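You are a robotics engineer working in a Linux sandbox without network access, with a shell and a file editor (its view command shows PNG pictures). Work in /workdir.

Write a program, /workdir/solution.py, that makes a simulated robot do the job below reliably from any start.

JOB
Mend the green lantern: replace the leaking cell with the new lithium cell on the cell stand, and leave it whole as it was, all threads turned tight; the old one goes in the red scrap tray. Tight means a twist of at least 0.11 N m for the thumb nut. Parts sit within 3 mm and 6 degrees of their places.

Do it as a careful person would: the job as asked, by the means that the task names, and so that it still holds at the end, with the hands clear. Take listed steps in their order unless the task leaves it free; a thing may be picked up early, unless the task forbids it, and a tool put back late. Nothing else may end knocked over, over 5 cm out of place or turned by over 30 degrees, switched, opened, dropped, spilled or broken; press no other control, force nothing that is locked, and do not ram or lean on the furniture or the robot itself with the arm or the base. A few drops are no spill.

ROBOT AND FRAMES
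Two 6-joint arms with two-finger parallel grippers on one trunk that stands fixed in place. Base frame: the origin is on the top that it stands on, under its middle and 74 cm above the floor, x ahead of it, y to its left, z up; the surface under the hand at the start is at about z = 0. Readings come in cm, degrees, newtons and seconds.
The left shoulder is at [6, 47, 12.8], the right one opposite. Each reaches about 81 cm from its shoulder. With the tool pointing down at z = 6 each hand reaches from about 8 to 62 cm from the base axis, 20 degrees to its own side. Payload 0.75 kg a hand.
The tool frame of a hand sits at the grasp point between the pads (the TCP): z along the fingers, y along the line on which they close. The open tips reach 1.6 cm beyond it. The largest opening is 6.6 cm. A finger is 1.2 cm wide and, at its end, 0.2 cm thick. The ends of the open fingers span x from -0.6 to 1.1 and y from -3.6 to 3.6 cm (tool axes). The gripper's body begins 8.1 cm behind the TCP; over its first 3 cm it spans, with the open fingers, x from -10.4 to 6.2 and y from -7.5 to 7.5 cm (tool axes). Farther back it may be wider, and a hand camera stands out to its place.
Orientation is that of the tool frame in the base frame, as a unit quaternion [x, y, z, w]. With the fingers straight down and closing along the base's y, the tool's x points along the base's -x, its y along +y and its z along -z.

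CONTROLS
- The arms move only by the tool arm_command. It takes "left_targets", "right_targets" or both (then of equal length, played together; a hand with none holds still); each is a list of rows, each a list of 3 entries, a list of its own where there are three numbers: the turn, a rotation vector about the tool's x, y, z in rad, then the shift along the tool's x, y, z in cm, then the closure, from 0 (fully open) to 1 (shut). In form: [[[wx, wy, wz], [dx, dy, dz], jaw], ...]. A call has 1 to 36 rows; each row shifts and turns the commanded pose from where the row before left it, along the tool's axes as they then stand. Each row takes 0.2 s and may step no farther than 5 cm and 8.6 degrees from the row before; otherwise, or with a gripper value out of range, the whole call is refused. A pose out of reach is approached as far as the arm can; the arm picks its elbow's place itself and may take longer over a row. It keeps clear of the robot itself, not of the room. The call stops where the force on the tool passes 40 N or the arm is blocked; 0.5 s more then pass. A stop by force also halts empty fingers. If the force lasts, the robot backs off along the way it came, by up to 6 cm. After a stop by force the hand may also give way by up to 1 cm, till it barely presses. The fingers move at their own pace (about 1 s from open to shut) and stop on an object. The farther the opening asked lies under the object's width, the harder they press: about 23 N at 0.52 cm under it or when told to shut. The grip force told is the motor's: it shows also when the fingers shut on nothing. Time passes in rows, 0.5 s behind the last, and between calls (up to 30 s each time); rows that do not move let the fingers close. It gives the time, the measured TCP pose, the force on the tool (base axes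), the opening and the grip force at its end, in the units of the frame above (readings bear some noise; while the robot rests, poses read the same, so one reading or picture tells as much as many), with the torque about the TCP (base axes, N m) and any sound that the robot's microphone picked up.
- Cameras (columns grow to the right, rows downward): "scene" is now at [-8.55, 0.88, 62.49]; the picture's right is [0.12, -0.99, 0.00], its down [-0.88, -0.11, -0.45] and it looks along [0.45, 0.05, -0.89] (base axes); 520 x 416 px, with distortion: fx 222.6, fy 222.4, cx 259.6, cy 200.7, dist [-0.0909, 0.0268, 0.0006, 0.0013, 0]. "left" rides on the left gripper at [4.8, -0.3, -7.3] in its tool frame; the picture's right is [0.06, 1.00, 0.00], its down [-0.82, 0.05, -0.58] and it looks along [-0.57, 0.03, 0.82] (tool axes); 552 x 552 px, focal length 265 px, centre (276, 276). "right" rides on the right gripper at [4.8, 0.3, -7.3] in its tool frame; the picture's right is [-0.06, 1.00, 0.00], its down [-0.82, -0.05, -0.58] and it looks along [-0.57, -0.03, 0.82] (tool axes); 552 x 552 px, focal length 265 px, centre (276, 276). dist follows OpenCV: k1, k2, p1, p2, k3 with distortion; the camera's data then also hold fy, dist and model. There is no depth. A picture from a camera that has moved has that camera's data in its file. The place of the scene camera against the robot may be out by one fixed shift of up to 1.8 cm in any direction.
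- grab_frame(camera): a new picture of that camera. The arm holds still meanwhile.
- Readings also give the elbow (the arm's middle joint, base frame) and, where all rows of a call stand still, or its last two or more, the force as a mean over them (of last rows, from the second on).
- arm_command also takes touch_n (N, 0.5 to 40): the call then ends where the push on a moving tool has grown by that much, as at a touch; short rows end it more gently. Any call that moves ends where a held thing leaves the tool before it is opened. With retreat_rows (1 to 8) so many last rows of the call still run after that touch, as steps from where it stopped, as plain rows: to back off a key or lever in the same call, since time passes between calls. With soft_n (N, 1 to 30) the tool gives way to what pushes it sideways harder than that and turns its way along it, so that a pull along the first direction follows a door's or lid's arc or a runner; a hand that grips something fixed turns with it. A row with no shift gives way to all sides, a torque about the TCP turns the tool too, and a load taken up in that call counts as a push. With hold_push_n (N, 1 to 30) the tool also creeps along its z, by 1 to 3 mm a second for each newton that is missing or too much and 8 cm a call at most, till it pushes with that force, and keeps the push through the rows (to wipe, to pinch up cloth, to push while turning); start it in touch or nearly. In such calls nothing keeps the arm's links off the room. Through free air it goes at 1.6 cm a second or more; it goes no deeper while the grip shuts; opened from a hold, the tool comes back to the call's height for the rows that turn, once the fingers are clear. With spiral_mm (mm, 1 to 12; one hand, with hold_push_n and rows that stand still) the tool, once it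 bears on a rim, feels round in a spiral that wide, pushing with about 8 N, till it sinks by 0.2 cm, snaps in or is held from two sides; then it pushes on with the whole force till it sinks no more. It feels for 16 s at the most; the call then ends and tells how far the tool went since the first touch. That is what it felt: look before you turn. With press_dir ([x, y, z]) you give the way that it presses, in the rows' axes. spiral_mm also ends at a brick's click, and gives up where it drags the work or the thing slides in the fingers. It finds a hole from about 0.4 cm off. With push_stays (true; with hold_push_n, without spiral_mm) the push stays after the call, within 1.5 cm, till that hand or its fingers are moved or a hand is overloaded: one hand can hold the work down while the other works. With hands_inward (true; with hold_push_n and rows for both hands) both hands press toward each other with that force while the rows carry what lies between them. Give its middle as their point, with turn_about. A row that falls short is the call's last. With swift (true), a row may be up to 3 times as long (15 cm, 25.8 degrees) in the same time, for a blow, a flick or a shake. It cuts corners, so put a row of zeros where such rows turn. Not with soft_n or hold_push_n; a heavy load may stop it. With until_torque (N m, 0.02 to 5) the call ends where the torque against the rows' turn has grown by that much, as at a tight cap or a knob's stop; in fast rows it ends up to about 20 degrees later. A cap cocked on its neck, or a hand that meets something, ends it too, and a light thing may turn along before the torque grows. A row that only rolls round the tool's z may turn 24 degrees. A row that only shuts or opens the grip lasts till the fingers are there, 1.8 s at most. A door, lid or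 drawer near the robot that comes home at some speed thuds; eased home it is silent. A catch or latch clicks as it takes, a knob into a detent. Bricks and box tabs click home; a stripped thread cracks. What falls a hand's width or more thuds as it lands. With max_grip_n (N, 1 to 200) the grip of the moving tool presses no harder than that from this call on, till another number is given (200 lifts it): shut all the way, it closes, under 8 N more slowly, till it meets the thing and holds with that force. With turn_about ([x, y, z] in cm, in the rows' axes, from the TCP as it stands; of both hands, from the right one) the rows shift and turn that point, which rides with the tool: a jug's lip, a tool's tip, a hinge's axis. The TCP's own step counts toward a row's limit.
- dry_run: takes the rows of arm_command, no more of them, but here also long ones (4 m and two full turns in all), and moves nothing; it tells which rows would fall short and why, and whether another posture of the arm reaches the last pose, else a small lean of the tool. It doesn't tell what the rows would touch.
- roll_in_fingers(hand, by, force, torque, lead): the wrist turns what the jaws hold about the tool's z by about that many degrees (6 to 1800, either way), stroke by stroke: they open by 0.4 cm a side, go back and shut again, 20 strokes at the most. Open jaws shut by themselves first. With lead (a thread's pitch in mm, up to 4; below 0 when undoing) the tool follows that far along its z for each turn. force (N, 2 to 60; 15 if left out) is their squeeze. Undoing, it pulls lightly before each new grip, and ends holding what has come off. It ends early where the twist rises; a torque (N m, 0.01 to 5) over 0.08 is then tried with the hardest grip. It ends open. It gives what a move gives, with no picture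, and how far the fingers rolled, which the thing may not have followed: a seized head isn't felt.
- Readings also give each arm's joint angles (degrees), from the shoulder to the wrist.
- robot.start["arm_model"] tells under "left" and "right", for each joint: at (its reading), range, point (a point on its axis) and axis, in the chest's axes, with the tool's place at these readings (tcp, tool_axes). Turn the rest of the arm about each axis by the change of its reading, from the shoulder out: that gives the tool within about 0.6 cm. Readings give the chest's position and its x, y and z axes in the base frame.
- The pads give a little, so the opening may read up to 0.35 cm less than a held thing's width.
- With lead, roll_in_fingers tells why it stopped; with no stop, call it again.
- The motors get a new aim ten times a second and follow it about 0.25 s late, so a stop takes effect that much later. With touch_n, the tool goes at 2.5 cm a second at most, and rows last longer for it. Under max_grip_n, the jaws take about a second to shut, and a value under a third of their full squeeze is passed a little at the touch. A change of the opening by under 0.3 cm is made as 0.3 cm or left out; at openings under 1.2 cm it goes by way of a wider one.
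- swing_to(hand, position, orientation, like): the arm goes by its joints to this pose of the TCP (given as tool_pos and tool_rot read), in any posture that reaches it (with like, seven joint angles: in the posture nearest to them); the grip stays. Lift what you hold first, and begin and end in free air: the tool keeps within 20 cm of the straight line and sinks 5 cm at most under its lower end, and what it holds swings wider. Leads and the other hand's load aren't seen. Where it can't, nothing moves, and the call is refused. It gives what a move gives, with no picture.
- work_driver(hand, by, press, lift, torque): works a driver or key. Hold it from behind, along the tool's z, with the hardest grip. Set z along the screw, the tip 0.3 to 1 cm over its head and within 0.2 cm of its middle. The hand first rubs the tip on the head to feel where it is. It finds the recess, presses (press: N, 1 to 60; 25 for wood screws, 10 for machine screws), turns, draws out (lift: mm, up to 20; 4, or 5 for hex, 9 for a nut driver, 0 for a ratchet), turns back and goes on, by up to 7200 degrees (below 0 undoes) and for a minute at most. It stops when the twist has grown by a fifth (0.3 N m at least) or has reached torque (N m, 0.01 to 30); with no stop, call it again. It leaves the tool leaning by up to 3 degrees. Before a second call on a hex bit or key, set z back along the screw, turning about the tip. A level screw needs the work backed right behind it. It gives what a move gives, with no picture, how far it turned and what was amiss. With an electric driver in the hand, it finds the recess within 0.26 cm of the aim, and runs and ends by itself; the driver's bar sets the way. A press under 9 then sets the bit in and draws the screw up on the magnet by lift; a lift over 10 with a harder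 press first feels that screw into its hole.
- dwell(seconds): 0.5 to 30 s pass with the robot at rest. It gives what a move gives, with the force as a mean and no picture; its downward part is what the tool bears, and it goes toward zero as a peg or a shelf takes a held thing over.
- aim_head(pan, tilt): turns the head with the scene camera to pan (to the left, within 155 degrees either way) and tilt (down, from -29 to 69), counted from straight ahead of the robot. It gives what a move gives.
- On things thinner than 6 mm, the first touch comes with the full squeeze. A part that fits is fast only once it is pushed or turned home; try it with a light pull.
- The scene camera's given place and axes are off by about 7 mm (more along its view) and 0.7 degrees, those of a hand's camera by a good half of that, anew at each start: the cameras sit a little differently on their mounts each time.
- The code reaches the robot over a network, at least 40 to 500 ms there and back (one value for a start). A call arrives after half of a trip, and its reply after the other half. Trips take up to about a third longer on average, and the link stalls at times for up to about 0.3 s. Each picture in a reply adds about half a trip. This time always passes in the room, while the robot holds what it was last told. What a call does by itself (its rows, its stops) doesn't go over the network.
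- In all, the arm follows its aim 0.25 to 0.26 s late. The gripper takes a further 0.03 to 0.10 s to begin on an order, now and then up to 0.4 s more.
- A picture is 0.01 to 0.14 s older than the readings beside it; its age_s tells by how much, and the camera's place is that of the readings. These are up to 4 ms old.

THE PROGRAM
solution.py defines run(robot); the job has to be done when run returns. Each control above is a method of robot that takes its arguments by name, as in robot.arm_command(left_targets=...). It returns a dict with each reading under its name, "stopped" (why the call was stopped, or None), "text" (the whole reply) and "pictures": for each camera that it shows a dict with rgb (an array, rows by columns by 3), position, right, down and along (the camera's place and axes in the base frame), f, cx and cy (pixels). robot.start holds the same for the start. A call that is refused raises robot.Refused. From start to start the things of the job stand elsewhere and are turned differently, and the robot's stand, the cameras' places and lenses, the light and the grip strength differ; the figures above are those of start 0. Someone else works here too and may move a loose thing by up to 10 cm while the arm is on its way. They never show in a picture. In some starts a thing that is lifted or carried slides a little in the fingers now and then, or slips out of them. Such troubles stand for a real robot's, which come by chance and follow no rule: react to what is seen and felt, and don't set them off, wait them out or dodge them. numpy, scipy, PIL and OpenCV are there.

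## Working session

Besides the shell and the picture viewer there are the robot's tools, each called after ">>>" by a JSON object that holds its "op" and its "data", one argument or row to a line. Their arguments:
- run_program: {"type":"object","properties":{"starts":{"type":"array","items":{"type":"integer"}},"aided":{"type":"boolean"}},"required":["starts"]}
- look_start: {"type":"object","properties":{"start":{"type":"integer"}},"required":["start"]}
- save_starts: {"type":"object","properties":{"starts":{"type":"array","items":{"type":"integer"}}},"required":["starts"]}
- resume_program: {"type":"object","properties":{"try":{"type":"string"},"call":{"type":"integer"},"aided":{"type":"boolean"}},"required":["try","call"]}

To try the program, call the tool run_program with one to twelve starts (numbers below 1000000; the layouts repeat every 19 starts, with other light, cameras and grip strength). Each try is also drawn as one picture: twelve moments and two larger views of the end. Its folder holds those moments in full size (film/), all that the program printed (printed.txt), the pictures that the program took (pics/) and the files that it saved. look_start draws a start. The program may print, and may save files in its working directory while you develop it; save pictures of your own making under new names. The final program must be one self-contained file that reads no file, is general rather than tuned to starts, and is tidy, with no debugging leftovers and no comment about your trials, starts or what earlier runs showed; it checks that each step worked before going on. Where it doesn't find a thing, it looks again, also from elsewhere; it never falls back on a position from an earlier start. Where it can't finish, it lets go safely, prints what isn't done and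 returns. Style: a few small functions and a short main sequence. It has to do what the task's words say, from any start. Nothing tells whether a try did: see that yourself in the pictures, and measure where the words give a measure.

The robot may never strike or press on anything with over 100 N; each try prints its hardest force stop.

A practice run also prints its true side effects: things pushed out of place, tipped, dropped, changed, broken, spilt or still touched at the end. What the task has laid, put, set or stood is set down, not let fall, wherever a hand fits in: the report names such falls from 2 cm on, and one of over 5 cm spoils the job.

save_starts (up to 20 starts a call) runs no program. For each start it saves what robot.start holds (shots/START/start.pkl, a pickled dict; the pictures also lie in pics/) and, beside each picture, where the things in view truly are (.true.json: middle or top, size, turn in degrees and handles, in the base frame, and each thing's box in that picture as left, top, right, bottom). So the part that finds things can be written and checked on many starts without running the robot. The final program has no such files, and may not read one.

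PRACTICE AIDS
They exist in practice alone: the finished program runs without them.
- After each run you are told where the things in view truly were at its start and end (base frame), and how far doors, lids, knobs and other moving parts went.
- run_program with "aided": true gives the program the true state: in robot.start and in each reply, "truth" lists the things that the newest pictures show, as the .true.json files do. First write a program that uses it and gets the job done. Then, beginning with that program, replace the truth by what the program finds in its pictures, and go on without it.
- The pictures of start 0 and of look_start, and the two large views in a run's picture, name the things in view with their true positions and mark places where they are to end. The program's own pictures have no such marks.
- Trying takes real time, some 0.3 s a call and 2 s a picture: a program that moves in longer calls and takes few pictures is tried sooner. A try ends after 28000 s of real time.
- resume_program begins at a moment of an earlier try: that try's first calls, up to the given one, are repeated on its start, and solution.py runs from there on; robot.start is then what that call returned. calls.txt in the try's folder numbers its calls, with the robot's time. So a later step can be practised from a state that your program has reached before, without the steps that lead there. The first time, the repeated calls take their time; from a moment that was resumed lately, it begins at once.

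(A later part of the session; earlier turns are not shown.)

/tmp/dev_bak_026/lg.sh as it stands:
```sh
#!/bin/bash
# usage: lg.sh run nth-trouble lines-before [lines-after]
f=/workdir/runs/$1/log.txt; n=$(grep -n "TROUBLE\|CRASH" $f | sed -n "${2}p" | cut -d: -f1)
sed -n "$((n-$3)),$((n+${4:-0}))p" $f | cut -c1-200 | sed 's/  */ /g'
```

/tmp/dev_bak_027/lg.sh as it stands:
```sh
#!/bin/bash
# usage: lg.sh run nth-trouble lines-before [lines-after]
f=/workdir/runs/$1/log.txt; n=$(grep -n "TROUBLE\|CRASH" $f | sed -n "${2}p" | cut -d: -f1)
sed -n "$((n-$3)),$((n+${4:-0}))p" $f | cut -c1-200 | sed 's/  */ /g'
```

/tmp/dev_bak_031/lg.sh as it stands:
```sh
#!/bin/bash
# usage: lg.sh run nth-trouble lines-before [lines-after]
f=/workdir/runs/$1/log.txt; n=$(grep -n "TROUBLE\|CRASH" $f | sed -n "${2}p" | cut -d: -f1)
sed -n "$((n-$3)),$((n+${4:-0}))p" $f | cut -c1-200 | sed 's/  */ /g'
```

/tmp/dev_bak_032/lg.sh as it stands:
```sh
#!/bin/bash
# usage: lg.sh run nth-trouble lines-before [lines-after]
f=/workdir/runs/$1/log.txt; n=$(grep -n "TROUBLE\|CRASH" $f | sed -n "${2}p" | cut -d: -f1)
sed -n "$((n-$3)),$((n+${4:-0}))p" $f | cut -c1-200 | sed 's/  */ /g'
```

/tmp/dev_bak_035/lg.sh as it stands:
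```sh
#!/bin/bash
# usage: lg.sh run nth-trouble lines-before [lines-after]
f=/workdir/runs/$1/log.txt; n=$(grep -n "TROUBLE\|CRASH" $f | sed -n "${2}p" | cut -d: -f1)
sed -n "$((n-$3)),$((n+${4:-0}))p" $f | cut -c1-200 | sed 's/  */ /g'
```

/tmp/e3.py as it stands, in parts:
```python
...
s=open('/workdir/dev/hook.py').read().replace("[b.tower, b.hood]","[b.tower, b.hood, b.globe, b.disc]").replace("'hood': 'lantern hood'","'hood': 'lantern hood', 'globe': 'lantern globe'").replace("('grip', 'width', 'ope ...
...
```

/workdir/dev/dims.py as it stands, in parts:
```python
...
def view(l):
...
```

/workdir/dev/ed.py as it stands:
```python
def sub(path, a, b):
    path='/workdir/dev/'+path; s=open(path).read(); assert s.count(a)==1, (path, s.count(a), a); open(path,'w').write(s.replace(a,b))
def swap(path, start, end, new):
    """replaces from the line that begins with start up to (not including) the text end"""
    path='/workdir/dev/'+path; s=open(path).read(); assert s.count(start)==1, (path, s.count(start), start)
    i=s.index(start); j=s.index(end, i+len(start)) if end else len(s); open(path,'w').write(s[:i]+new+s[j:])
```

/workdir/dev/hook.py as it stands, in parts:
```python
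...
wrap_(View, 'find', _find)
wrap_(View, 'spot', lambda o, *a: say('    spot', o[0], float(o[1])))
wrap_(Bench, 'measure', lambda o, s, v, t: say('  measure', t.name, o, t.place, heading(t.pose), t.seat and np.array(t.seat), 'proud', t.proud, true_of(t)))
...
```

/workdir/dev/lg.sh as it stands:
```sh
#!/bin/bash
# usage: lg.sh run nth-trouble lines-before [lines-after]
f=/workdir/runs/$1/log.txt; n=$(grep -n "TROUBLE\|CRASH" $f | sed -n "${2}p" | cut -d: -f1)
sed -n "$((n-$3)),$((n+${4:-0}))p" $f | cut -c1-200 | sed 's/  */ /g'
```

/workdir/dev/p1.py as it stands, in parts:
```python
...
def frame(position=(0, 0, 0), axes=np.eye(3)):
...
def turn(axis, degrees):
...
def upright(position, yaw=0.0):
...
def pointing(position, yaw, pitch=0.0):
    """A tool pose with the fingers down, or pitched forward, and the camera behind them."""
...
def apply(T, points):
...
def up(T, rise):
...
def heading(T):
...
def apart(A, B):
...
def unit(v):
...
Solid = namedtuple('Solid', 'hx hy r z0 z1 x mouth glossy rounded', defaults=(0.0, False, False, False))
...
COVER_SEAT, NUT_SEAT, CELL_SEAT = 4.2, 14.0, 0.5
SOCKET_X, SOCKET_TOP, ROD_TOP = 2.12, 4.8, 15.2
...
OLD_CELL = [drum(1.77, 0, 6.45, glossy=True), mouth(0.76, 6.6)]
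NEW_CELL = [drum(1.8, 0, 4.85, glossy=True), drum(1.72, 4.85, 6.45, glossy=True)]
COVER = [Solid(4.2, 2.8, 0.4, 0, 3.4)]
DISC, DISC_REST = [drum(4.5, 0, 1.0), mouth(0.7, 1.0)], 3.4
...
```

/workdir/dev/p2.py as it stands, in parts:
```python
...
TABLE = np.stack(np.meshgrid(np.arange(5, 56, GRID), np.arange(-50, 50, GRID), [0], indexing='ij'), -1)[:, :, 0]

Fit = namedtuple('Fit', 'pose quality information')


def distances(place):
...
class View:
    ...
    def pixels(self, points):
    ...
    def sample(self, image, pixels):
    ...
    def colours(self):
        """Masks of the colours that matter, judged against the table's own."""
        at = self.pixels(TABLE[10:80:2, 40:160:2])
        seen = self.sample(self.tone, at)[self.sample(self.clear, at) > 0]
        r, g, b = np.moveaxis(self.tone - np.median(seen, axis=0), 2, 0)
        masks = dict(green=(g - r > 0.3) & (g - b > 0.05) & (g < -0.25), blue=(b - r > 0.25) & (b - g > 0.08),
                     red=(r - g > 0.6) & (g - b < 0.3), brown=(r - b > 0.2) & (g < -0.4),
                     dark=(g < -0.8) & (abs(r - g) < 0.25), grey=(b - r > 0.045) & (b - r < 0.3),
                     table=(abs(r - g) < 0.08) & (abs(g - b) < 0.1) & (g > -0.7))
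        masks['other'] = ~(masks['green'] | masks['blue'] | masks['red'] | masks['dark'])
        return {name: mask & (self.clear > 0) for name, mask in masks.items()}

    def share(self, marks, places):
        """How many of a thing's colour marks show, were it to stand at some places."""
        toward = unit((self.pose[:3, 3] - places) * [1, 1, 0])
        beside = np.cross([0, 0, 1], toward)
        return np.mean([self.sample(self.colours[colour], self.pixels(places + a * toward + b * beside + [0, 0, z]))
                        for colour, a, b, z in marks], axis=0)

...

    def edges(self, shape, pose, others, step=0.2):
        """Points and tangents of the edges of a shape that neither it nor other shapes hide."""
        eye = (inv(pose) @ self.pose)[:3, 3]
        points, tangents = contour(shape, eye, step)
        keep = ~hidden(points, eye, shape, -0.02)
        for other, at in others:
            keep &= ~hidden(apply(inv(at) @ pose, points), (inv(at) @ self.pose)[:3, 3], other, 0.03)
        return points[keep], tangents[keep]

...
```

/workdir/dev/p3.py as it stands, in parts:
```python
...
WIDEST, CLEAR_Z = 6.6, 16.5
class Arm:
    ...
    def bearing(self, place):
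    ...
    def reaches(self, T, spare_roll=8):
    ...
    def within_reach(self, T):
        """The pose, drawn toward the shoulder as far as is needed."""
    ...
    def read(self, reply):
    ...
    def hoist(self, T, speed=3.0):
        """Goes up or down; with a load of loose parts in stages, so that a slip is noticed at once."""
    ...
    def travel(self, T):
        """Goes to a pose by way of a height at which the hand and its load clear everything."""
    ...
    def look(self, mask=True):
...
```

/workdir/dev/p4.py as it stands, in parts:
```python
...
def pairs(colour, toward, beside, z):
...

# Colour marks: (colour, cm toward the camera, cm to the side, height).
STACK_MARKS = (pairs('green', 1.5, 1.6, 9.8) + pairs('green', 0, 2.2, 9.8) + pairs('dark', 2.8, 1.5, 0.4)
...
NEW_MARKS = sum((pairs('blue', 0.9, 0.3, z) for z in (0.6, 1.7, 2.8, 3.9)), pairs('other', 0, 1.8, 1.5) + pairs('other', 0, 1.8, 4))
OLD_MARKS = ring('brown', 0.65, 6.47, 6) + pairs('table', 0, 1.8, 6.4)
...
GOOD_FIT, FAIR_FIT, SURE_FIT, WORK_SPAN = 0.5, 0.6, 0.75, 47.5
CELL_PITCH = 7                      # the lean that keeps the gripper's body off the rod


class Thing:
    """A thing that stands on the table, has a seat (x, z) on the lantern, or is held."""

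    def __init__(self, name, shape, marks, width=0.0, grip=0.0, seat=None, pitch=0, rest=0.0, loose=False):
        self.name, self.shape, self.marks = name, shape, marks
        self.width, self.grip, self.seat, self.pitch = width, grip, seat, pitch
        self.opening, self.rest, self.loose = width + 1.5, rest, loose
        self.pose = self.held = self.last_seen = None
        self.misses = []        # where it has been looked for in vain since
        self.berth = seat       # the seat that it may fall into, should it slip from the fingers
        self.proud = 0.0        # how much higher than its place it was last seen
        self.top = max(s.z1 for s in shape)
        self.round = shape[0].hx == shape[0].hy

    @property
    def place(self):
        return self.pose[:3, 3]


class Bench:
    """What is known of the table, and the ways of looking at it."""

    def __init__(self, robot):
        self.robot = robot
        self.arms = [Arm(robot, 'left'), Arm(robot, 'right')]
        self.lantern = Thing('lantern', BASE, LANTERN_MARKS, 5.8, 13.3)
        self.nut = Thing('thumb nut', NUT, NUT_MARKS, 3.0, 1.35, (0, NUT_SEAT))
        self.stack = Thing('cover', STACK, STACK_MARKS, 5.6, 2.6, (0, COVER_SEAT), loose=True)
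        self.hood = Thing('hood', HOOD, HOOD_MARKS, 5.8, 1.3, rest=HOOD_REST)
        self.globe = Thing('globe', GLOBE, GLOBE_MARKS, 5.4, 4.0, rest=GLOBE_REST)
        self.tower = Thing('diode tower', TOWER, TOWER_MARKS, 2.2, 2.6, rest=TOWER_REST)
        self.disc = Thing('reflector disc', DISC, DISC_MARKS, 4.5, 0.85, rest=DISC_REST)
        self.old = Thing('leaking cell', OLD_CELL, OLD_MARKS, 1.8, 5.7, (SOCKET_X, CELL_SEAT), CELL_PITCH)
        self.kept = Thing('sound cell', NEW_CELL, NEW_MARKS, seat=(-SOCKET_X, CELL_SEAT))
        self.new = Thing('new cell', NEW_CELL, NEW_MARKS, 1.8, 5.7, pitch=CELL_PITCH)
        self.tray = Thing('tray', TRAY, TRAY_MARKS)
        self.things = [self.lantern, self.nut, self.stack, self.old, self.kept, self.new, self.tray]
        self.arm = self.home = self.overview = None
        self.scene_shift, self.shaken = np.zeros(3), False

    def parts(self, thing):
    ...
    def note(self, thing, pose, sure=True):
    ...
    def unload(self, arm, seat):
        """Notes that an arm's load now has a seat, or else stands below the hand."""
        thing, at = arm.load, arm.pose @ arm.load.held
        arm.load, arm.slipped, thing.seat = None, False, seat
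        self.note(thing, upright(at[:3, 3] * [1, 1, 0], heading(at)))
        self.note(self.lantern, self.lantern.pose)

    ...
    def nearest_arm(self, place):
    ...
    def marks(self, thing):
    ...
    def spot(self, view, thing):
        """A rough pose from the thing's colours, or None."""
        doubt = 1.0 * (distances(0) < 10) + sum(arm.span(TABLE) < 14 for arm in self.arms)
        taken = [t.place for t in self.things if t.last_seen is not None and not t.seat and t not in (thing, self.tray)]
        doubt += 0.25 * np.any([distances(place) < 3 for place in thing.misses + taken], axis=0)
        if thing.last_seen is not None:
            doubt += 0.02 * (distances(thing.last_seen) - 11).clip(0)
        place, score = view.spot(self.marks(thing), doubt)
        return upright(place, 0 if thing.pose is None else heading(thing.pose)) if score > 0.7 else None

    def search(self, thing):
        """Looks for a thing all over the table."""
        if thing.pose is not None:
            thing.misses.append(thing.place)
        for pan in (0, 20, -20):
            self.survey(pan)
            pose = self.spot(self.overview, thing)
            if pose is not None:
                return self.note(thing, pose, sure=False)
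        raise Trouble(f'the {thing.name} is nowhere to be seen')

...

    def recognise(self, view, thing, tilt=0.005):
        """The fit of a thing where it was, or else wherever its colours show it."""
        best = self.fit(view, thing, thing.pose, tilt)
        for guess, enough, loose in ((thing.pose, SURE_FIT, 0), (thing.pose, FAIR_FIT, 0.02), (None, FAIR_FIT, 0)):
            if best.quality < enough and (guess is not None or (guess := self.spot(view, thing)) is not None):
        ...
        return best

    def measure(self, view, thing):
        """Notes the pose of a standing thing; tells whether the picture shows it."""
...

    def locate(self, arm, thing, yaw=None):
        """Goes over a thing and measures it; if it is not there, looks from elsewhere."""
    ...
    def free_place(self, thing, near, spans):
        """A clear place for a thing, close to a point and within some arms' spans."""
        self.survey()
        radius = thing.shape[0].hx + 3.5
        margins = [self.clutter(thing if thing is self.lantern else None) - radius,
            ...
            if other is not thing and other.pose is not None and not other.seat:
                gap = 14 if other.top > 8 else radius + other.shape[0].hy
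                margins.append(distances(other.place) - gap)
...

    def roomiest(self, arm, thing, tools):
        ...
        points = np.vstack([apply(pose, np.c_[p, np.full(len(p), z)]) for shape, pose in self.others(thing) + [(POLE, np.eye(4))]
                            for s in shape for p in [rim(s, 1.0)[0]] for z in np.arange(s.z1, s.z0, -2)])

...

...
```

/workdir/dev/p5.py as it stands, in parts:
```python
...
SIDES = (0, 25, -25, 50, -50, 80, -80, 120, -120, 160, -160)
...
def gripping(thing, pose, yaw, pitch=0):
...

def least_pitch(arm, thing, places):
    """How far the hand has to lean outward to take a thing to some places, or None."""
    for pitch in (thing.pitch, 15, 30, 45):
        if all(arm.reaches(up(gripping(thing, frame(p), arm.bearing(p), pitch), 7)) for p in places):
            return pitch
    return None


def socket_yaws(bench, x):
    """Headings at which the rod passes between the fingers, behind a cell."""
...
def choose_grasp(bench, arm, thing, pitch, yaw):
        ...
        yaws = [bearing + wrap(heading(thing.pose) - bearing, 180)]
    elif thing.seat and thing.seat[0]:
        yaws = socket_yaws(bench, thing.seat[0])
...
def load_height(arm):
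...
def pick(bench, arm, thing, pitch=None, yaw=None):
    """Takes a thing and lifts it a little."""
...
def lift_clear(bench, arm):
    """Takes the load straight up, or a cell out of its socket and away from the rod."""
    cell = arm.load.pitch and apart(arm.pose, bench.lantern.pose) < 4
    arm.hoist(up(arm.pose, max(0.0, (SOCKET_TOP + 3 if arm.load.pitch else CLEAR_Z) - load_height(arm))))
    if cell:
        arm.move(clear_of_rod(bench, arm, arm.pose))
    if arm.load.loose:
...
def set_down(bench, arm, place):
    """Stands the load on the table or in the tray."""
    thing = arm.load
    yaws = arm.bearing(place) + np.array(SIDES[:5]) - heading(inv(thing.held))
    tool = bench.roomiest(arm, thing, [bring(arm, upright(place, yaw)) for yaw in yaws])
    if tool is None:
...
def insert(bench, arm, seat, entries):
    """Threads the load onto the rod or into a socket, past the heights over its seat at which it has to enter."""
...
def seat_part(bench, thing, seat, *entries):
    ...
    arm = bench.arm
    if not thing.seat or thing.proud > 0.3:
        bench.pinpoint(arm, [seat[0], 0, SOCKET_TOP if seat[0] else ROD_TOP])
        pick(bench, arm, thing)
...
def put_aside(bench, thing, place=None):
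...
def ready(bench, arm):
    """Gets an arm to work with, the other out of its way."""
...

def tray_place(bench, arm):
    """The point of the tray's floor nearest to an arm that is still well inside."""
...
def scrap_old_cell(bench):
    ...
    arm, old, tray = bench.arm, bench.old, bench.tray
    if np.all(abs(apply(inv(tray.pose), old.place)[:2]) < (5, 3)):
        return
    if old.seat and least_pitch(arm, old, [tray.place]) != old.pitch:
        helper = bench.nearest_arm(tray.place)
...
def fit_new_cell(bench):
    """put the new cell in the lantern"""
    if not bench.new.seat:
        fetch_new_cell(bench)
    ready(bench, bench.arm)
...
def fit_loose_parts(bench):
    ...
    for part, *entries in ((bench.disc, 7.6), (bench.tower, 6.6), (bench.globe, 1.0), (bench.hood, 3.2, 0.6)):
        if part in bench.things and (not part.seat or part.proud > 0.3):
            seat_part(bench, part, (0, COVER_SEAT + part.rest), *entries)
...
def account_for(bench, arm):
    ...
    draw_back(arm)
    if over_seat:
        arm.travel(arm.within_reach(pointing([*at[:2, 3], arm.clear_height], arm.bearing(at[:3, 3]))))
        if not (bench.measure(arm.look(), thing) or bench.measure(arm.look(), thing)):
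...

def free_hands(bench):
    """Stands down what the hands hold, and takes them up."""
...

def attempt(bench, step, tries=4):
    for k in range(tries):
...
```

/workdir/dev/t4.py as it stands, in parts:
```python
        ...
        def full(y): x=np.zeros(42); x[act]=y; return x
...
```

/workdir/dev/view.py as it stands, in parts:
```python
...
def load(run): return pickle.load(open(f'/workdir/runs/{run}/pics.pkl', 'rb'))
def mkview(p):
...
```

```bash
cd /workdir && dev/lg.sh 036_start84 1 28 40
```

```text
 226 measure lantern True [26.64 -5.17 0. ] 35.58 None proud -0.13 true [27.0, -6.0] z0.0 yaw -146.0 tilt 0
 226 === step 5 scrap_old_cell clock 489.4
 227 r move [26.61 -5.21 19.5 ] err [-0.04 -0.02 -0.01] [-0.1 -0. 0. ] F [-0.2, -1.7, -0.7] w 6.6
 228 r move [ 32.59 -24.5 19.5 ] err [-0.04 0.01 -0.11] [-0.2 -0.1 0.1] F [0.1, -0.1, -0.4] w 6.6
 230 fit #33 n1 q 0.31 [ 33.4 -23.66 0.15] d [0.81 0.84 0.15] yaw 0.8 lean 0.03
 230 fit #33 n1 wide q 1.0 [ 32.48 -24.32 0.01] d [-0.1 0.18 0.01] yaw 91.07 lean 0.12
 230 measure tray True [ 32.48 -24.32 0. ] 91.07 None proud 0.01 true [32.5, -25.0] z0.0 yaw -90.0 tilt 0
 231 r grip 6.6 -> 6.6 0.1 [ 32.57 -24.46 19.42]
 232 r move [24.92 -6.41 19.5 ] err [ 0.06 0.03 -0.04] [-0. 0.2 -0.1] F [-0.1, -0.4, -0.4] w 6.6
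 234 fit #34 n7 q 0.77 [26.66 -5.24 -0.14] d [ 0.02 -0.07 -0.14] yaw 35.45 lean 0.14
 234 measure lantern True [26.65 -5.21 0. ] 35.45 None proud -0.14 true [27.0, -6.0] z0.0 yaw -146.0 tilt 0
 234 fit #34 n2 q 0.73 [24.9 -6.51 0.48] d [-0.03 -0.07 -0.02] yaw 35.45 lean 0.01
 234 measure leaking cell True [24.9 -6.51 0.5 ] 35.45 [-2.12 0.5 ] proud -0.02 true [25.3, -7.2] z0.5 yaw -146.0 tilt 0
 235 r move [25.01 -6.43 19.5 ] err [ 0.01 0.05 -0.09] [-0.1 -0. -0.1] F [-1.4, -1.6, -1.8] w 6.6
 236 r move [25.01 -6.43 10.02] err [0.05 0.03 0.03] [ 0.2 0.1 -0.1] F [-1.7, -2.2, -0.6] w 6.6
 237 r grip 3.3 -> 3.3 0.1 [25.05 -6.38 10.08]
 239 fit #35 n7 q 0.74 [26.7 -5.15 -0.05] d [ 0.05 0.06 -0.05] yaw 35.93 lean 0.18
 239 fit #35 n7 wide q 0.74 [26.7 -5.15 -0.05] d [ 0.05 0.06 -0.05] yaw 35.93 lean 0.18
 239 measure lantern True [26.66 -5.13 0. ] 35.93 None proud -0.05 true [27.0, -6.0] z0.0 yaw -146.0 tilt 0
 239 fit #35 n2 q 0.86 [24.94 -6.4 0.49] d [-0. -0.02 -0.01] yaw 35.93 lean 0.0
 239 measure leaking cell True [24.94 -6.4 0.5 ] 35.93 [-2.12 0.5 ] proud -0.01 true [25.3, -7.2] z0.5 yaw -146.0 tilt 0
 240 r move [25.06 -6.32 10.02] err [-0.07 0.03 0.06] [-0. 0. -0.1] F [0.8, 0.2, 0.4] w 3.3
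 241 r move [25.06 -6.32 10.02] err [-0.06 0.03 0.04] [-0.1 0. 0. ] F [0.0, 0.1, 0.2] w 3.3
 242 r move [25.06 -6.32 7.12] err [-0.04 -0.04 0.08] [0. 0.1 0.2] F [-2.4, -2.0, -0.1] w 3.3
 243 r grip 0 -> 1.65 30.8 [25.03 -6.3 7.26]
 244 r move [25.06 -6.32 9.12] err [ 0.02 0.08 -0.09] [-0.1 0.2 -0. ] F [0.6, 2.2, -0.6] w 1.65
 246 hold leaking cell [ 0.26 -0.01 1.05] axis [-6.94 0.11] true [25.3, -7.1] z2.2 yaw -145.0 tilt 0 est [24.99 -6.35 5.47] z 2.25 w 1.65
 247 !! arm_command stopped in row 13 (right hand): the held thing left the tool; the commanded pose is now the measured one heard: thud
 247 TROUBLE the leaking cell has slipped from the fingers
 248 l grip 8.1 -> 6.6 0.2 [32.05 47.01 25.22]
 249 l move [32.05 47.01 25.22] err [0.01 0. 0.01] [-0. -0. 0.] F [-0.1, 0.0, -0.5] w 6.6
 253 TROUBLE the leaking cell has slipped from the fingers
 254 r grip 3.15 -> 3.1 0.1 [25.15 -6.3 14.61]
 255 r move [25.15 -6.3 19.5 ] err [-0.09 -0.05 0.42] [-0.3 -0.4 -0.1] F [0.1, 0.7, -0.6] w 3.1
 256 r move [25.08 -6.4 19.5 ] err [ 0.14 -0.02 0.06] [ 0. -0. 0.] F [1.2, 2.0, 1.4] w 3.1
 258 fit #39 n7 q 0.77 [26.66 -5.19 -0.16] d [-0. -0.06 -0.16] yaw 35.51 lean 0.16
 258 measure lantern True [26.65 -5.16 0. ] 35.51 None proud -0.16 true [27.0, -6.0] z0.0 yaw -146.0 tilt 0
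 258 fit #39 n2 q 0.38 [24.68 -6.76 0.48] d [-0.24 -0.38 -0.02] yaw 35.51 lean 0.03
 258 measure leaking cell False [24.93 -6.39 0.5 ] 35.51 [-2.12 0.5 ] proud -0.01 true [17.6, -15.5] z0.0 yaw -23.0 tilt 90
 260 fit #40 n7 q 0.73 [26.64 -5.21 -0.14] d [-0.01 -0.05 -0.14] yaw 35.65 lean 0.16
 260 fit #40 n7 wide q 0.72 [26.64 -5.21 -0.15] d [-0.01 -0.05 -0.15] yaw 35.65 lean 0.17
 260 measure lantern True [26.63 -5.17 0. ] 35.65 None proud -0.14 true [27.0, -6.0] z0.0 yaw -146.0 tilt 0
 260 fit #40 n2 q 0.39 [24.63 -6.8 0.47] d [-0.28 -0.39 -0.03] yaw 35.65 lean 0.02
 260 measure leaking cell False [24.91 -6.41 0.5 ] 35.65 [-2.12 0.5 ] proud -0.01 true [17.6, -15.5] z0.0 yaw -23.0 tilt 90
 261 r grip 4.6 -> 4.6 0.1 [25.18 -6.42 19.53]
 262 r move [25.18 -6.42 19.53] err [-0.01 -0.01 -0. ] [-0. 0. -0.] F [1.4, 2.0, -0.9] w 4.6
 262 === step 5 scrap_old_cell clock 557.3
 263 l move [32.02 47. 25. ] err [ 0.13 -0.08 0.11] [ 0.1 -0.3 -0.1] F [1.6, -0.2, 0.5] w 6.6
 264 r move [ 32.48 -24.32 19.5 ] err [-0.12 0.01 -0.03] [-0.2 -0.3 -0. ] F [2.4, 2.1, 0.8] w 4.6
 266 fit #41 n1 q 1.0 [ 32.47 -24.31 0.02] d [-0.01 0.02 0.02] yaw 91.07 lean 0.1
 266 measure tray True [ 32.47 -24.31 0. ] 91.07 None proud 0.02 true [32.5, -25.0] z0.0 yaw -90.0 tilt 0
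 267 r grip 6.6 -> 6.6 0.0 [ 32.36 -24.32 19.47]
 268 r move [25.08 -6.4 19.5 ] err [-0.06 -0.1 0.03] [0.2 0.1 0.1] F [-0.9, -1.7, -0.8] w 6.6
 270 fit #42 n2 q 0.41 [24.76 -6.71 -0.06] d [-0.32 -0.31 -0.06] yaw 0.0 lean 0.02
 270 fit #42 n2 wide q 0.55 [24.73 -6.71 -0.16] d [-0.35 -0.31 -0.16] yaw 0.0 lean 0.01
 270 fit #42 n2 wide q 0.66 [24.81 -6.63 -0.67] d [-0.27 -0.23 -0.67] yaw 0.0 lean 0.08
 270 spot [ 29.91 -16.68 0. ] 0.88
 270 fit #42 n2 wide q 0.34 [ 34.44 -16.87 0.08] d [ 4.52 -0.19 0.08] yaw 0.0 lean 0.02
 270 measure leaking cell False [25.08 -6.4 0. ] -0.0 None proud -0.01 true [17.6, -15.5] z0.0 yaw -23.0 tilt 90
 271 r move [25.08 -6.4 19.5 ] err [0.02 0.06 0.02] [ 0. 0. -0.1] F [-1.7, -0.9, -1.7] w 6.6
 273 fit #43 n2 q 0.77 [24.98 -6.75 -0.06] d [-0.1 -0.36 -0.06] yaw -0.0 lean 0.02
 273 measure leaking cell True [24.98 -6.76 0. ] -0.0 None proud -0.06 true [17.6, -15.5] z0.0 yaw -23.0 tilt 90
 274 r move [25.09 -6.67 19.5 ] err [-0.05 0.06 -0.09] [-0. 0. 0.] F [-1.0, -0.7, -0.3] w 6.6
 275 r move [25.09 -6.67 9.52] err [-0.02 -0.09 0.16] [0.1 0. 0.3] F [0.8, 1.7, 0.8] w 6.6
 276 r grip 3.3 -> 3.3 0.1 [25.04 -6.73 9.67]
 278 fit #44 n2 q 0.37 [24.34 -6.82 -0.06] d [-0.65 -0.06 -0.06] yaw -0.0 lean 0.03
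 278 fit #44 n2 wide q 0.64 [24.52 -6.74 -0.53] d [-0.46 0.02 -0.53] yaw 0.0 lean 0.03
 278 fit #44 n2 wide q 0.73 [24.62 -6.68 -0.78] d [-0.36 0.08 -0.78] yaw 0.0 lean 0.11
 278 spot [35.5 4.75 0. ] 1.0
```

```bash
cd /workdir && python3 - <<'E'
import glob,re
seen={}
for d in sorted(glob.glob('runs/0[1-3][0-9]_start*')):
    try: L=open(d+'/log.txt').read().split('\n')
    except: continue
    if any('INJECT' in l for l in L): inj=True
    else: inj=False
    step=None; out=[]
    for i,l in enumerate(L):
        if '=== step' in l: step=l.split()[4]
        if 'TROUBLE' in l and 'slipped' in l and not any('slipped' in x for x in L[max(0,i-12):i]):
            mv=[x for x in L[:i] if ' move ' in x or 'PUSH' in x][-1]; out.append((step,l.split('TROUBLE')[1][:25],mv.split('[')[1].split(']')[0].split()[-1]))
    if not inj: seen.setdefault(d.split('start')[1],[]).append((d[5:8],out))
print(len(seen))
for k,v in sorted(seen.items(),key=lambda x:int(x[0])):
    for r,o in v:
        if o: print(k,r,o)
E
python3 dev/view.py 036_start84 /tmp/a.png 39 41 42 44 --size 480 --cols 4; ls runs/036_start84/pics | grep scene | tail -3
```

```text
79
84 036 [('scrap_old_cell', ' the leaking cell has sli', '9.12')]
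86 036 [('fit_cover', ' the cover has slipped fr', '5.5')]
056_scene.png
202_scene.json
202_scene.png
```

View /tmp/a.png

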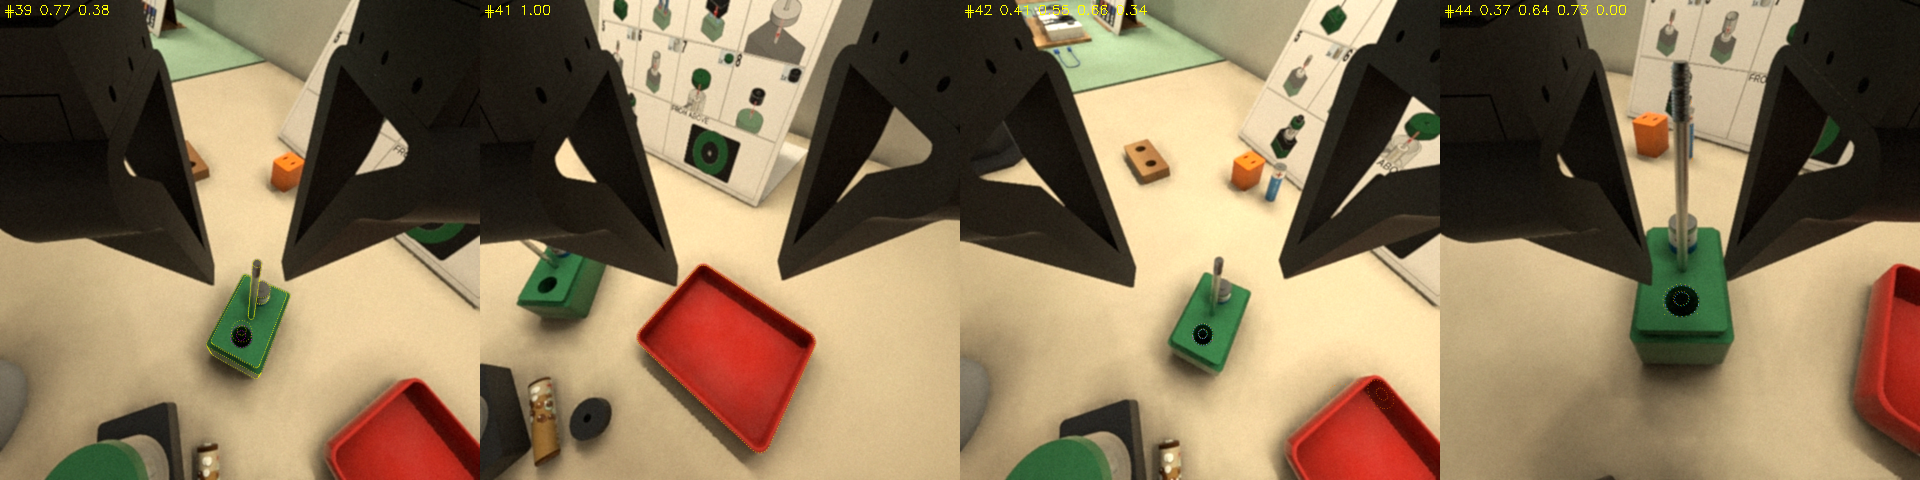

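```bash
cd /workdir && python3 - <<'E'
import glob,re
seen={}; full=set()
for d in sorted(glob.glob('runs/0[1-3][0-9]_start*')):
    try: L=open(d+'/log.txt').read().split('\n')
    except: continue
    if any('INJECT' in l for l in L): continue
    step=None; out=[]
    for i,l in enumerate(L):
        if '=== step' in l: step=l.split()[4]
        if ('left the tool' in l or 'slip' in l) and not any('slip' in x or 'left the tool' in x for x in L[max(0,i-25):i]):
            mv=[x for x in L[:i] if ' move ' in x or 'PUSH' in x][-1]; out.append((step,' '.join(l.split()[1:])[:60],mv.split('[')[1].split(']')[0].split()[-1]))
    if any('tighten' in l for l in L): full.add(d.split('start')[1])
    seen.setdefault(d.split('start')[1],[]).append((d[5:8],out))
print(len(seen),len(full))
for k,v in sorted(seen.items(),key=lambda x:int(x[0])):
    for r,o in v:
        if o: print(k,r,o)
E
```

```text
79 76
14 027 [('take_off_nut', '!! arm_command stopped in row 11 (left hand): the held thing', '19.5')]
43 030 [('fit_new_cell', '!! arm_command stopped in row 6 (right hand): the held thing', '8.62')]
47 031 [('fit_new_cell', '!! arm_command stopped in row 6 (left hand): the held thing ', '9.36')]
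55 031 [('fit_new_cell', '!! arm_command stopped in row 10 (left hand): the held thing', '6.62')]
84 036 [('scrap_old_cell', '!! arm_command stopped in row 13 (right hand): the held thin', '9.12')]
86 036 [('fit_cover', 'TROUBLE the cover has slipped from the fingers', '5.5')]
```

```bash
cd /workdir && cat > /tmp/r.py <<'E'
import sys,pickle; sys.argv=['x']
exec(open('dev/view.py').read().split("if __name__")[0])
np.set_printoptions(suppress=True, linewidth=200, precision=2)
P=load('036_start84'); v=mkview(P[41]); t=[t for t in P[41]['truth'] if t['name']=='leaking cell'][0]; print(t)
c=v.pixels(np.array(t['centre'])+[0,0.7,0]).astype(int); print(c)
at=v.pixels(TABLE[10:80:2,40:160:2]); ref=np.median(v.sample(v.tone,at)[v.sample(v.clear,at)>0],axis=0); T=v.tone-ref
x0,y0=max(0,c[0]-90),max(0,c[1]-80); sl=np.s_[y0:y0+160,x0:x0+180]
r,g,b=np.moveaxis(T,2,0)
ims=[v.rgb[sl]]+[np.dstack([m[sl]*255]*3).astype(np.uint8) for m in (v.colours['brown'],(r-b>0.2)&(r-g<0.6),v.colours['table'])]
out=np.hstack([cv2.resize(i,None,fx=2.5,fy=2.5,interpolation=cv2.INTER_NEAREST) for i in ims]); cv2.imwrite('/tmp/a.png',out[...,::-1])
E
python3 /tmp/r.py
```

```text
{'name': 'leaking cell', 'centre': [17.6, -15.5, 0.9], 'size': [1.8, 1.8, 6.6], 'yaw': -23.0, 'tilt': 90, 'foot_top_z': [0.0, 1.9]}
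[476  75]
```

View /tmp/a.png

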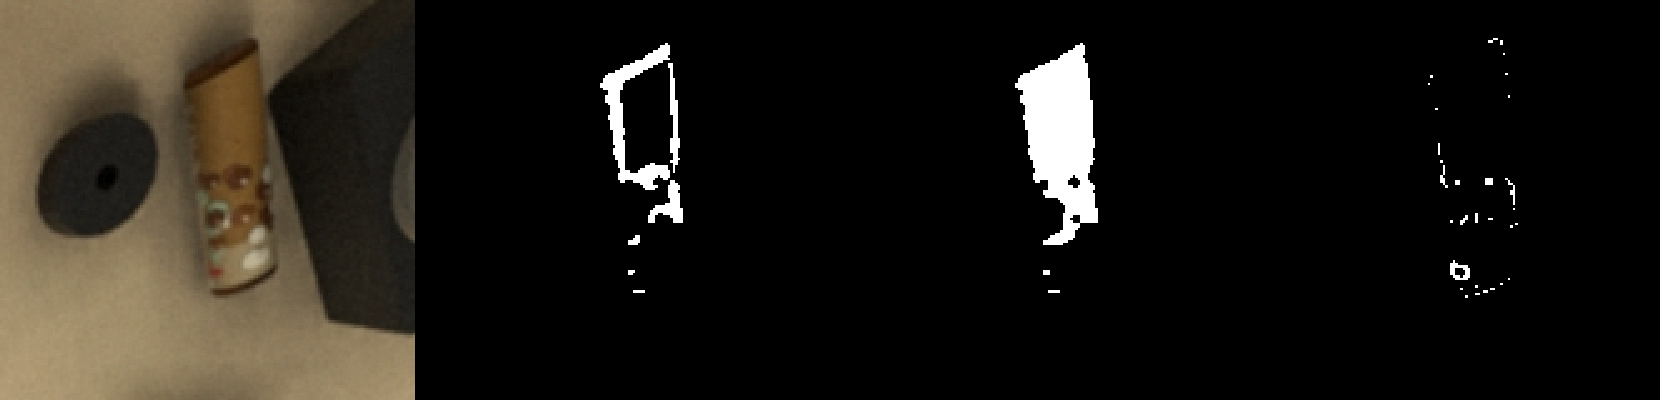

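```bash
cd /workdir && python3 - <<'E'
import sys; sys.path.insert(0,'dev')
from ed import *
# shapes
sub('p1.py','''COVER = [Solid(4.2''','''CELL_GRIP = 5.7
LYING_CELL = [Solid(3.23, 0.89, 0.15, 0.9, 0.9, 3.23 - CELL_GRIP, mouth=True, glossy=True)]     # its top toward x
COVER = [Solid(4.2''')
# pictures
swap('p2.py','''        seen = self.sample(self.tone, at)''','''        masks = dict(''','''        seen = self.sample(self.tone, at)[self.sample(self.clear, at) > 0]
        tint = np.median(seen - seen[:, 1:2], axis=0)
        r, g, b = np.moveaxis(self.tone - tint - np.median(seen[:, 1]), 2, 0)
''')
sub('p2.py','''                     table=(abs(r - g) < 0.08) & (abs(g - b) < 0.1) & (g > -0.7))
''','''                     tan=(r - b > 0.2) & (r - g < 0.6), table=(abs(r - g) < 0.08) & (abs(g - b) < 0.1) & (g > -0.7))
''')
sub('p2.py','''        return {name: mask''','''        masks['plain'] = ~(masks['blue'] | masks['tan'])
        return {name: mask''')
swap('p2.py','''    def share(self, marks, places):''','''    def edges(self''','''    def share(self, marks, places, yaw=None):
        """How many of a thing's colour marks show, were it to stand at some places, facing the camera or some way."""
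        toward = unit((self.pose[:3, 3] - places) * [1, 1, 0]) if yaw is None else turn('z', yaw)[:, 0]
        beside = np.cross([0, 0, 1], toward)
        return np.mean([self.sample(self.colours[colour], self.pixels(places + a * toward + b * beside + [0, 0, z]))
                        for colour, a, b, z in marks], axis=0)

    def spot(self, marks, doubt, yaw=None):
        """Where on the table a thing's colour marks fit best, less some doubt."""
        score = self.share(marks, TABLE, yaw)
        smooth = cv2.GaussianBlur(score, (0, 0), 1) - doubt
        peak = TABLE.reshape(-1, 3)[smooth.argmax()]
        top = (distances(peak) < 4) & (smooth > smooth.max() - 0.03)
        return Spot(smooth.max(), score[top].max(), TABLE[top].mean(0), yaw)

''')
sub('p2.py',"""Fit = namedtuple('Fit', 'pose quality information')
""","""Fit = namedtuple('Fit', 'pose quality information')
Spot = namedtuple('Spot', 'merit share place yaw')
""")
# things
sub('p4.py','''# Colour marks: (colour''','''def bar(colour, first, last):
    """Marks of a stretch of a lying cell."""
    inside = [(colour, a, 0, 1) for a in np.linspace(first + 0.5, last - 0.5, 8)]
    beside = sum((pairs('plain', a, 1.8, 1) for a in np.linspace(first + 0.5, last - 0.5, 3)), [])
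    return inside + beside + [('plain', first - 1, 0, 1), ('plain', 0.2, 0, 1)]


# Colour marks: (colour''')
swap('p4.py','''class Thing:''','''class Bench:''','''class Thing:
    """A thing that stands on the table, has a seat (x, z) on the lantern, or is held."""

    pitch, lying = 0, False

    def __init__(self, name, shape, marks, width=0.0, grip=0.0, seat=None, rest=0.0, loose=False):
        self.name, self.shape, self.marks = name, shape, marks
        self.width, self.grip, self.seat = width, grip, seat
        self.opening, self.rest, self.loose = width + 1.5, rest, loose
        self.pose = self.held = self.last_seen = None
        self.misses = []        # where it has been looked for in vain since
        self.berth = seat       # the seat that it may fall into, should it slip from the fingers
        self.dropped = False    # whether it has slipped since it was last set down
        self.proud = 0.0        # how much higher than its place it was last seen

    @property
    def place(self):
        return self.pose[:3, 3]

    @property
    def top(self):
        return max(s.z1 for s in self.shape)

    @property
    def round(self):
        return self.shape[0].hx == self.shape[0].hy


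class Cell(Thing):
    """A cell, which may also lie on its side."""

    pitch = 7       # the lean that keeps the gripper's body off the rod

    def __init__(self, name, shape, marks, lying_marks, seat=None):
        super().__init__(name, shape, marks, 1.8, CELL_GRIP, seat)
        self.forms = {False: (shape, marks, CELL_GRIP), True: (LYING_CELL, lying_marks, 1.15)}

    def lay(self, lying):
        self.lying = lying
        self.shape, self.marks, self.grip = self.forms[lying]


''')
sub('p4.py','''CELL_PITCH = 7                      # the lean that keeps the gripper's body off the rod
''','''END_FOR_END = upright([2 * LYING_CELL[0].x, 0, 0], 180)
''')
sub('p4.py',"Thing('leaking cell', OLD_CELL, OLD_MARKS, 1.8, 5.7, (SOCKET_X, CELL_SEAT), CELL_PITCH)","Cell('leaking cell', OLD_CELL, OLD_MARKS, bar('tan', -5.7, -2.5), (SOCKET_X, CELL_SEAT))")
sub('p4.py',"Thing('new cell', NEW_CELL, NEW_MARKS, 1.8, 5.7, pitch=CELL_PITCH)","Cell('new cell', NEW_CELL, NEW_MARKS, bar('blue', -5.7, -0.9))")
sub('p4.py','arm.load, arm.slipped, thing.seat = None, False, seat','arm.load, arm.slipped, thing.seat, thing.dropped = None, False, seat, arm.slipped')
swap('p4.py','''        place, score = view.spot(''','''    def search(self''','''        best = max((view.spot(self.marks(thing), doubt, yaw) for yaw in (range(0, 360, 15) if thing.lying else [None])),
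                   key=lambda spot: spot.merit)
        yaw = best.yaw if thing.lying else 0 if thing.pose is None else heading(thing.pose)
        return upright(best.place, yaw) if best.share > 0.7 else None

''')
swap('p4.py','''    def recognise(self''','''    def measure(self''','''    def confirm(self, view, thing, fit):
        """A fit, which counts for nothing unless the thing's colours show there; a lying cell's tell its top."""
        if thing.lying:
            shares = [(view.share(thing.marks, p[:3, 3], heading(p)), p) for p in (fit.pose, fit.pose @ END_FOR_END)]
            share, pose = max(shares, key=lambda pair: pair[0])
            return fit._replace(pose=pose, quality=fit.quality * (share > 0.75))
        return fit._replace(quality=fit.quality * (view.share(self.marks(thing), fit.pose[:3, 3]) > 0.45))

    def recognise(self, view, thing, tilt=0.005):
        """The fit of a thing where it was, or else wherever its colours show it."""
        best = self.fit(view, thing, thing.pose, tilt)
        if thing.dropped:
            best = self.confirm(view, thing, best)
        for guess, enough, loose in ((thing.pose, SURE_FIT, 0), (thing.pose, FAIR_FIT, 0.02), (None, FAIR_FIT, 0)):
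            if best.quality < enough and (guess is not None or (guess := self.spot(view, thing)) is not None):
                fit = self.confirm(view, thing, self.fit(view, thing, guess, max(tilt, loose), True))
                best = max(best, fit, key=lambda fit: fit.quality)
        return best

''')
sub('p4.py','radius = thing.shape[0].hx + 3.5','radius = 11 if thing.lying else thing.shape[0].hx + 3.5')
sub('p4.py','gap = 14 if other.top > 8 else','gap = 14 if other.top > 8 or other.lying else')
sub('p4.py',"for z in np.arange(s.z1, s.z0, -2)])","for z in np.arange(s.z1, s.z0 - 0.01, -2)])")
# handling
swap('p5.py','''def least_pitch(''','''def socket_yaws''','''def least_pitch(arm, thing, places):
    """How far the hand has to lean outward to take a thing to some places, or None."""
    for pitch in (thing.pitch, 15, 30, 45):
        if all(arm.reaches(up(gripping(thing, frame(p), arm.bearing(p), pitch), 7)) for p in places):
            return pitch
    return None


''')
sub('p5.py','''    elif thing.seat and thing.seat[0]:''','''    elif thing.lying:
        yaws = heading(thing.pose) + np.array([0, 180, 10, 190, -10, 170])
    elif thing.seat and thing.seat[0]:''')
sub('p5.py','''    cell = arm.load.pitch and apart(arm.pose, bench.lantern.pose) < 4
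    arm.hoist(up(arm.pose, max(0.0, (SOCKET_TOP + 3 if arm.load.pitch else CLEAR_Z) - load_height(arm))))
    if cell:
''','''    cell = isinstance(arm.load, Cell)
    arm.hoist(arm.within_reach(up(arm.pose, max(0.0, (SOCKET_TOP + 3 if cell else CLEAR_Z) - load_height(arm)))))
    if cell and apart(arm.pose, bench.lantern.pose) < 4:
''')
sub('p5.py','''    yaws = arm.bearing(place) + np.array(SIDES[:5]) - heading(inv(thing.held))
''','''    yaws = arm.bearing(place) + np.array(SIDES[:5]) - (0 if thing.lying else heading(inv(thing.held)))
''')
sub('p5.py','''    if not thing.seat or thing.proud > 0.3:
        bench.pinpoint''','''    if not thing.seat or thing.dropped or thing.proud > 0.3:
        bench.pinpoint''')
sub('p5.py','if part in bench.things and (not part.seat or part.proud > 0.3):','if part in bench.things and (not part.seat or part.dropped or part.proud > 0.3):')
sub('p5.py','''def tray_place(bench, arm):''','''def stand_up(bench, cell):
    """Lays a fallen cell in a clear place, takes it again with the hand leaning back, and stands it there."""
    bench.locate(ready(bench, bench.nearest_arm(cell.place)), cell)
    for thing, room in ((bench.nut, 8), (bench.stack, 13)):
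        if apart(thing.pose, cell.pose) < room:
            put_aside(bench, thing)
    arm = ready(bench, bench.nearest_arm(cell.place))
    place = bench.free_place(cell, cell.place, [(arm, WORK_SPAN)])
    pick(bench, arm, cell)
    lift_clear(bench, arm)
    set_down(bench, arm, place)
    pick(bench, arm, cell, -25, heading(cell.pose))
    cell.lay(False)
    cell.held = cell.held @ frame([-CELL_GRIP, 0, 0.9], turn('y', 90))
    set_down(bench, arm, place)


def tray_place(bench, arm):''')
sub('p5.py','''    if np.all(abs(apply(inv(tray.pose), old.place)[:2]) < (5, 3)):
        return
''','''    if old.lying:
        stand_up(bench, old)
    if not old.dropped and np.all(abs(apply(inv(tray.pose), old.place)[:2]) < (5, 3)):
        return
''')
sub('p5.py','''    if not bench.new.seat:
        fetch''','''    if bench.new.lying:
        stand_up(bench, bench.new)
    if not bench.new.seat:
        fetch''')
swap('p5.py','''    if over_seat:
        arm.travel''','''def free_hands''','''    cell = isinstance(thing, Cell)
    if over_seat or cell:
        arm.travel(arm.within_reach(pointing([*at[:2, 3], arm.clear_height], arm.bearing(at[:3, 3]))))
    if over_seat and not (bench.measure(arm.look(), thing) or bench.measure(arm.look(), thing)):
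        thing.seat = None
        bench.note(thing, upright(at[:3, 3] * [1, 1, 0]))
    if cell and not thing.seat and not bench.measure(arm.look(), thing):
        thing.lay(True)
    bench.shaken |= thing.loose and not thing.seat


''')
sub('p5.py','def attempt(bench, step, tries=4):','def attempt(bench, step, tries=5):')
E
sed -i "s/say('    spot', o\[0\], float(o\[1\]))/say('    spot', o.place, float(o.share)) if o.yaw is None else None/" dev/hook.py
grep -n "def scrap_old_cell" -A22 dev/p5.py
```

```text
389:def scrap_old_cell(bench):
390-    """put the leaking cell in the tray"""
391-    arm, old, tray = bench.arm, bench.old, bench.tray
392-    if old.lying:
393-        stand_up(bench, old)
394-    if not old.dropped and np.all(abs(apply(inv(tray.pose), old.place)[:2]) < (5, 3)):
395-        return
396-    if old.seat and least_pitch(arm, old, [tray.place]) != old.pitch:
397-        helper = bench.nearest_arm(tray.place)
398-        put_aside(bench, old, bench.free_place(old, tray.place, [(arm, 52), (helper, 62)]))
399-    if not old.seat:
400-        arm = ready(bench, bench.nearest_arm(tray.place))
401-    bench.locate(arm, tray)
402-    pick(bench, arm, old, least_pitch(arm, old, [old.place, tray_place(bench, arm)]))
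403-    lift_clear(bench, arm)
404-    bench.locate(arm, tray)
405-    set_down(bench, arm, tray_place(bench, arm))
406-
407-
408-def fetch_new_cell(bench):
409-    """bring the new cell within easy reach"""
410-    arm, new = bench.arm, bench.new
411-    if least_pitch(arm, new, [new.place]) != new.pitch:
```

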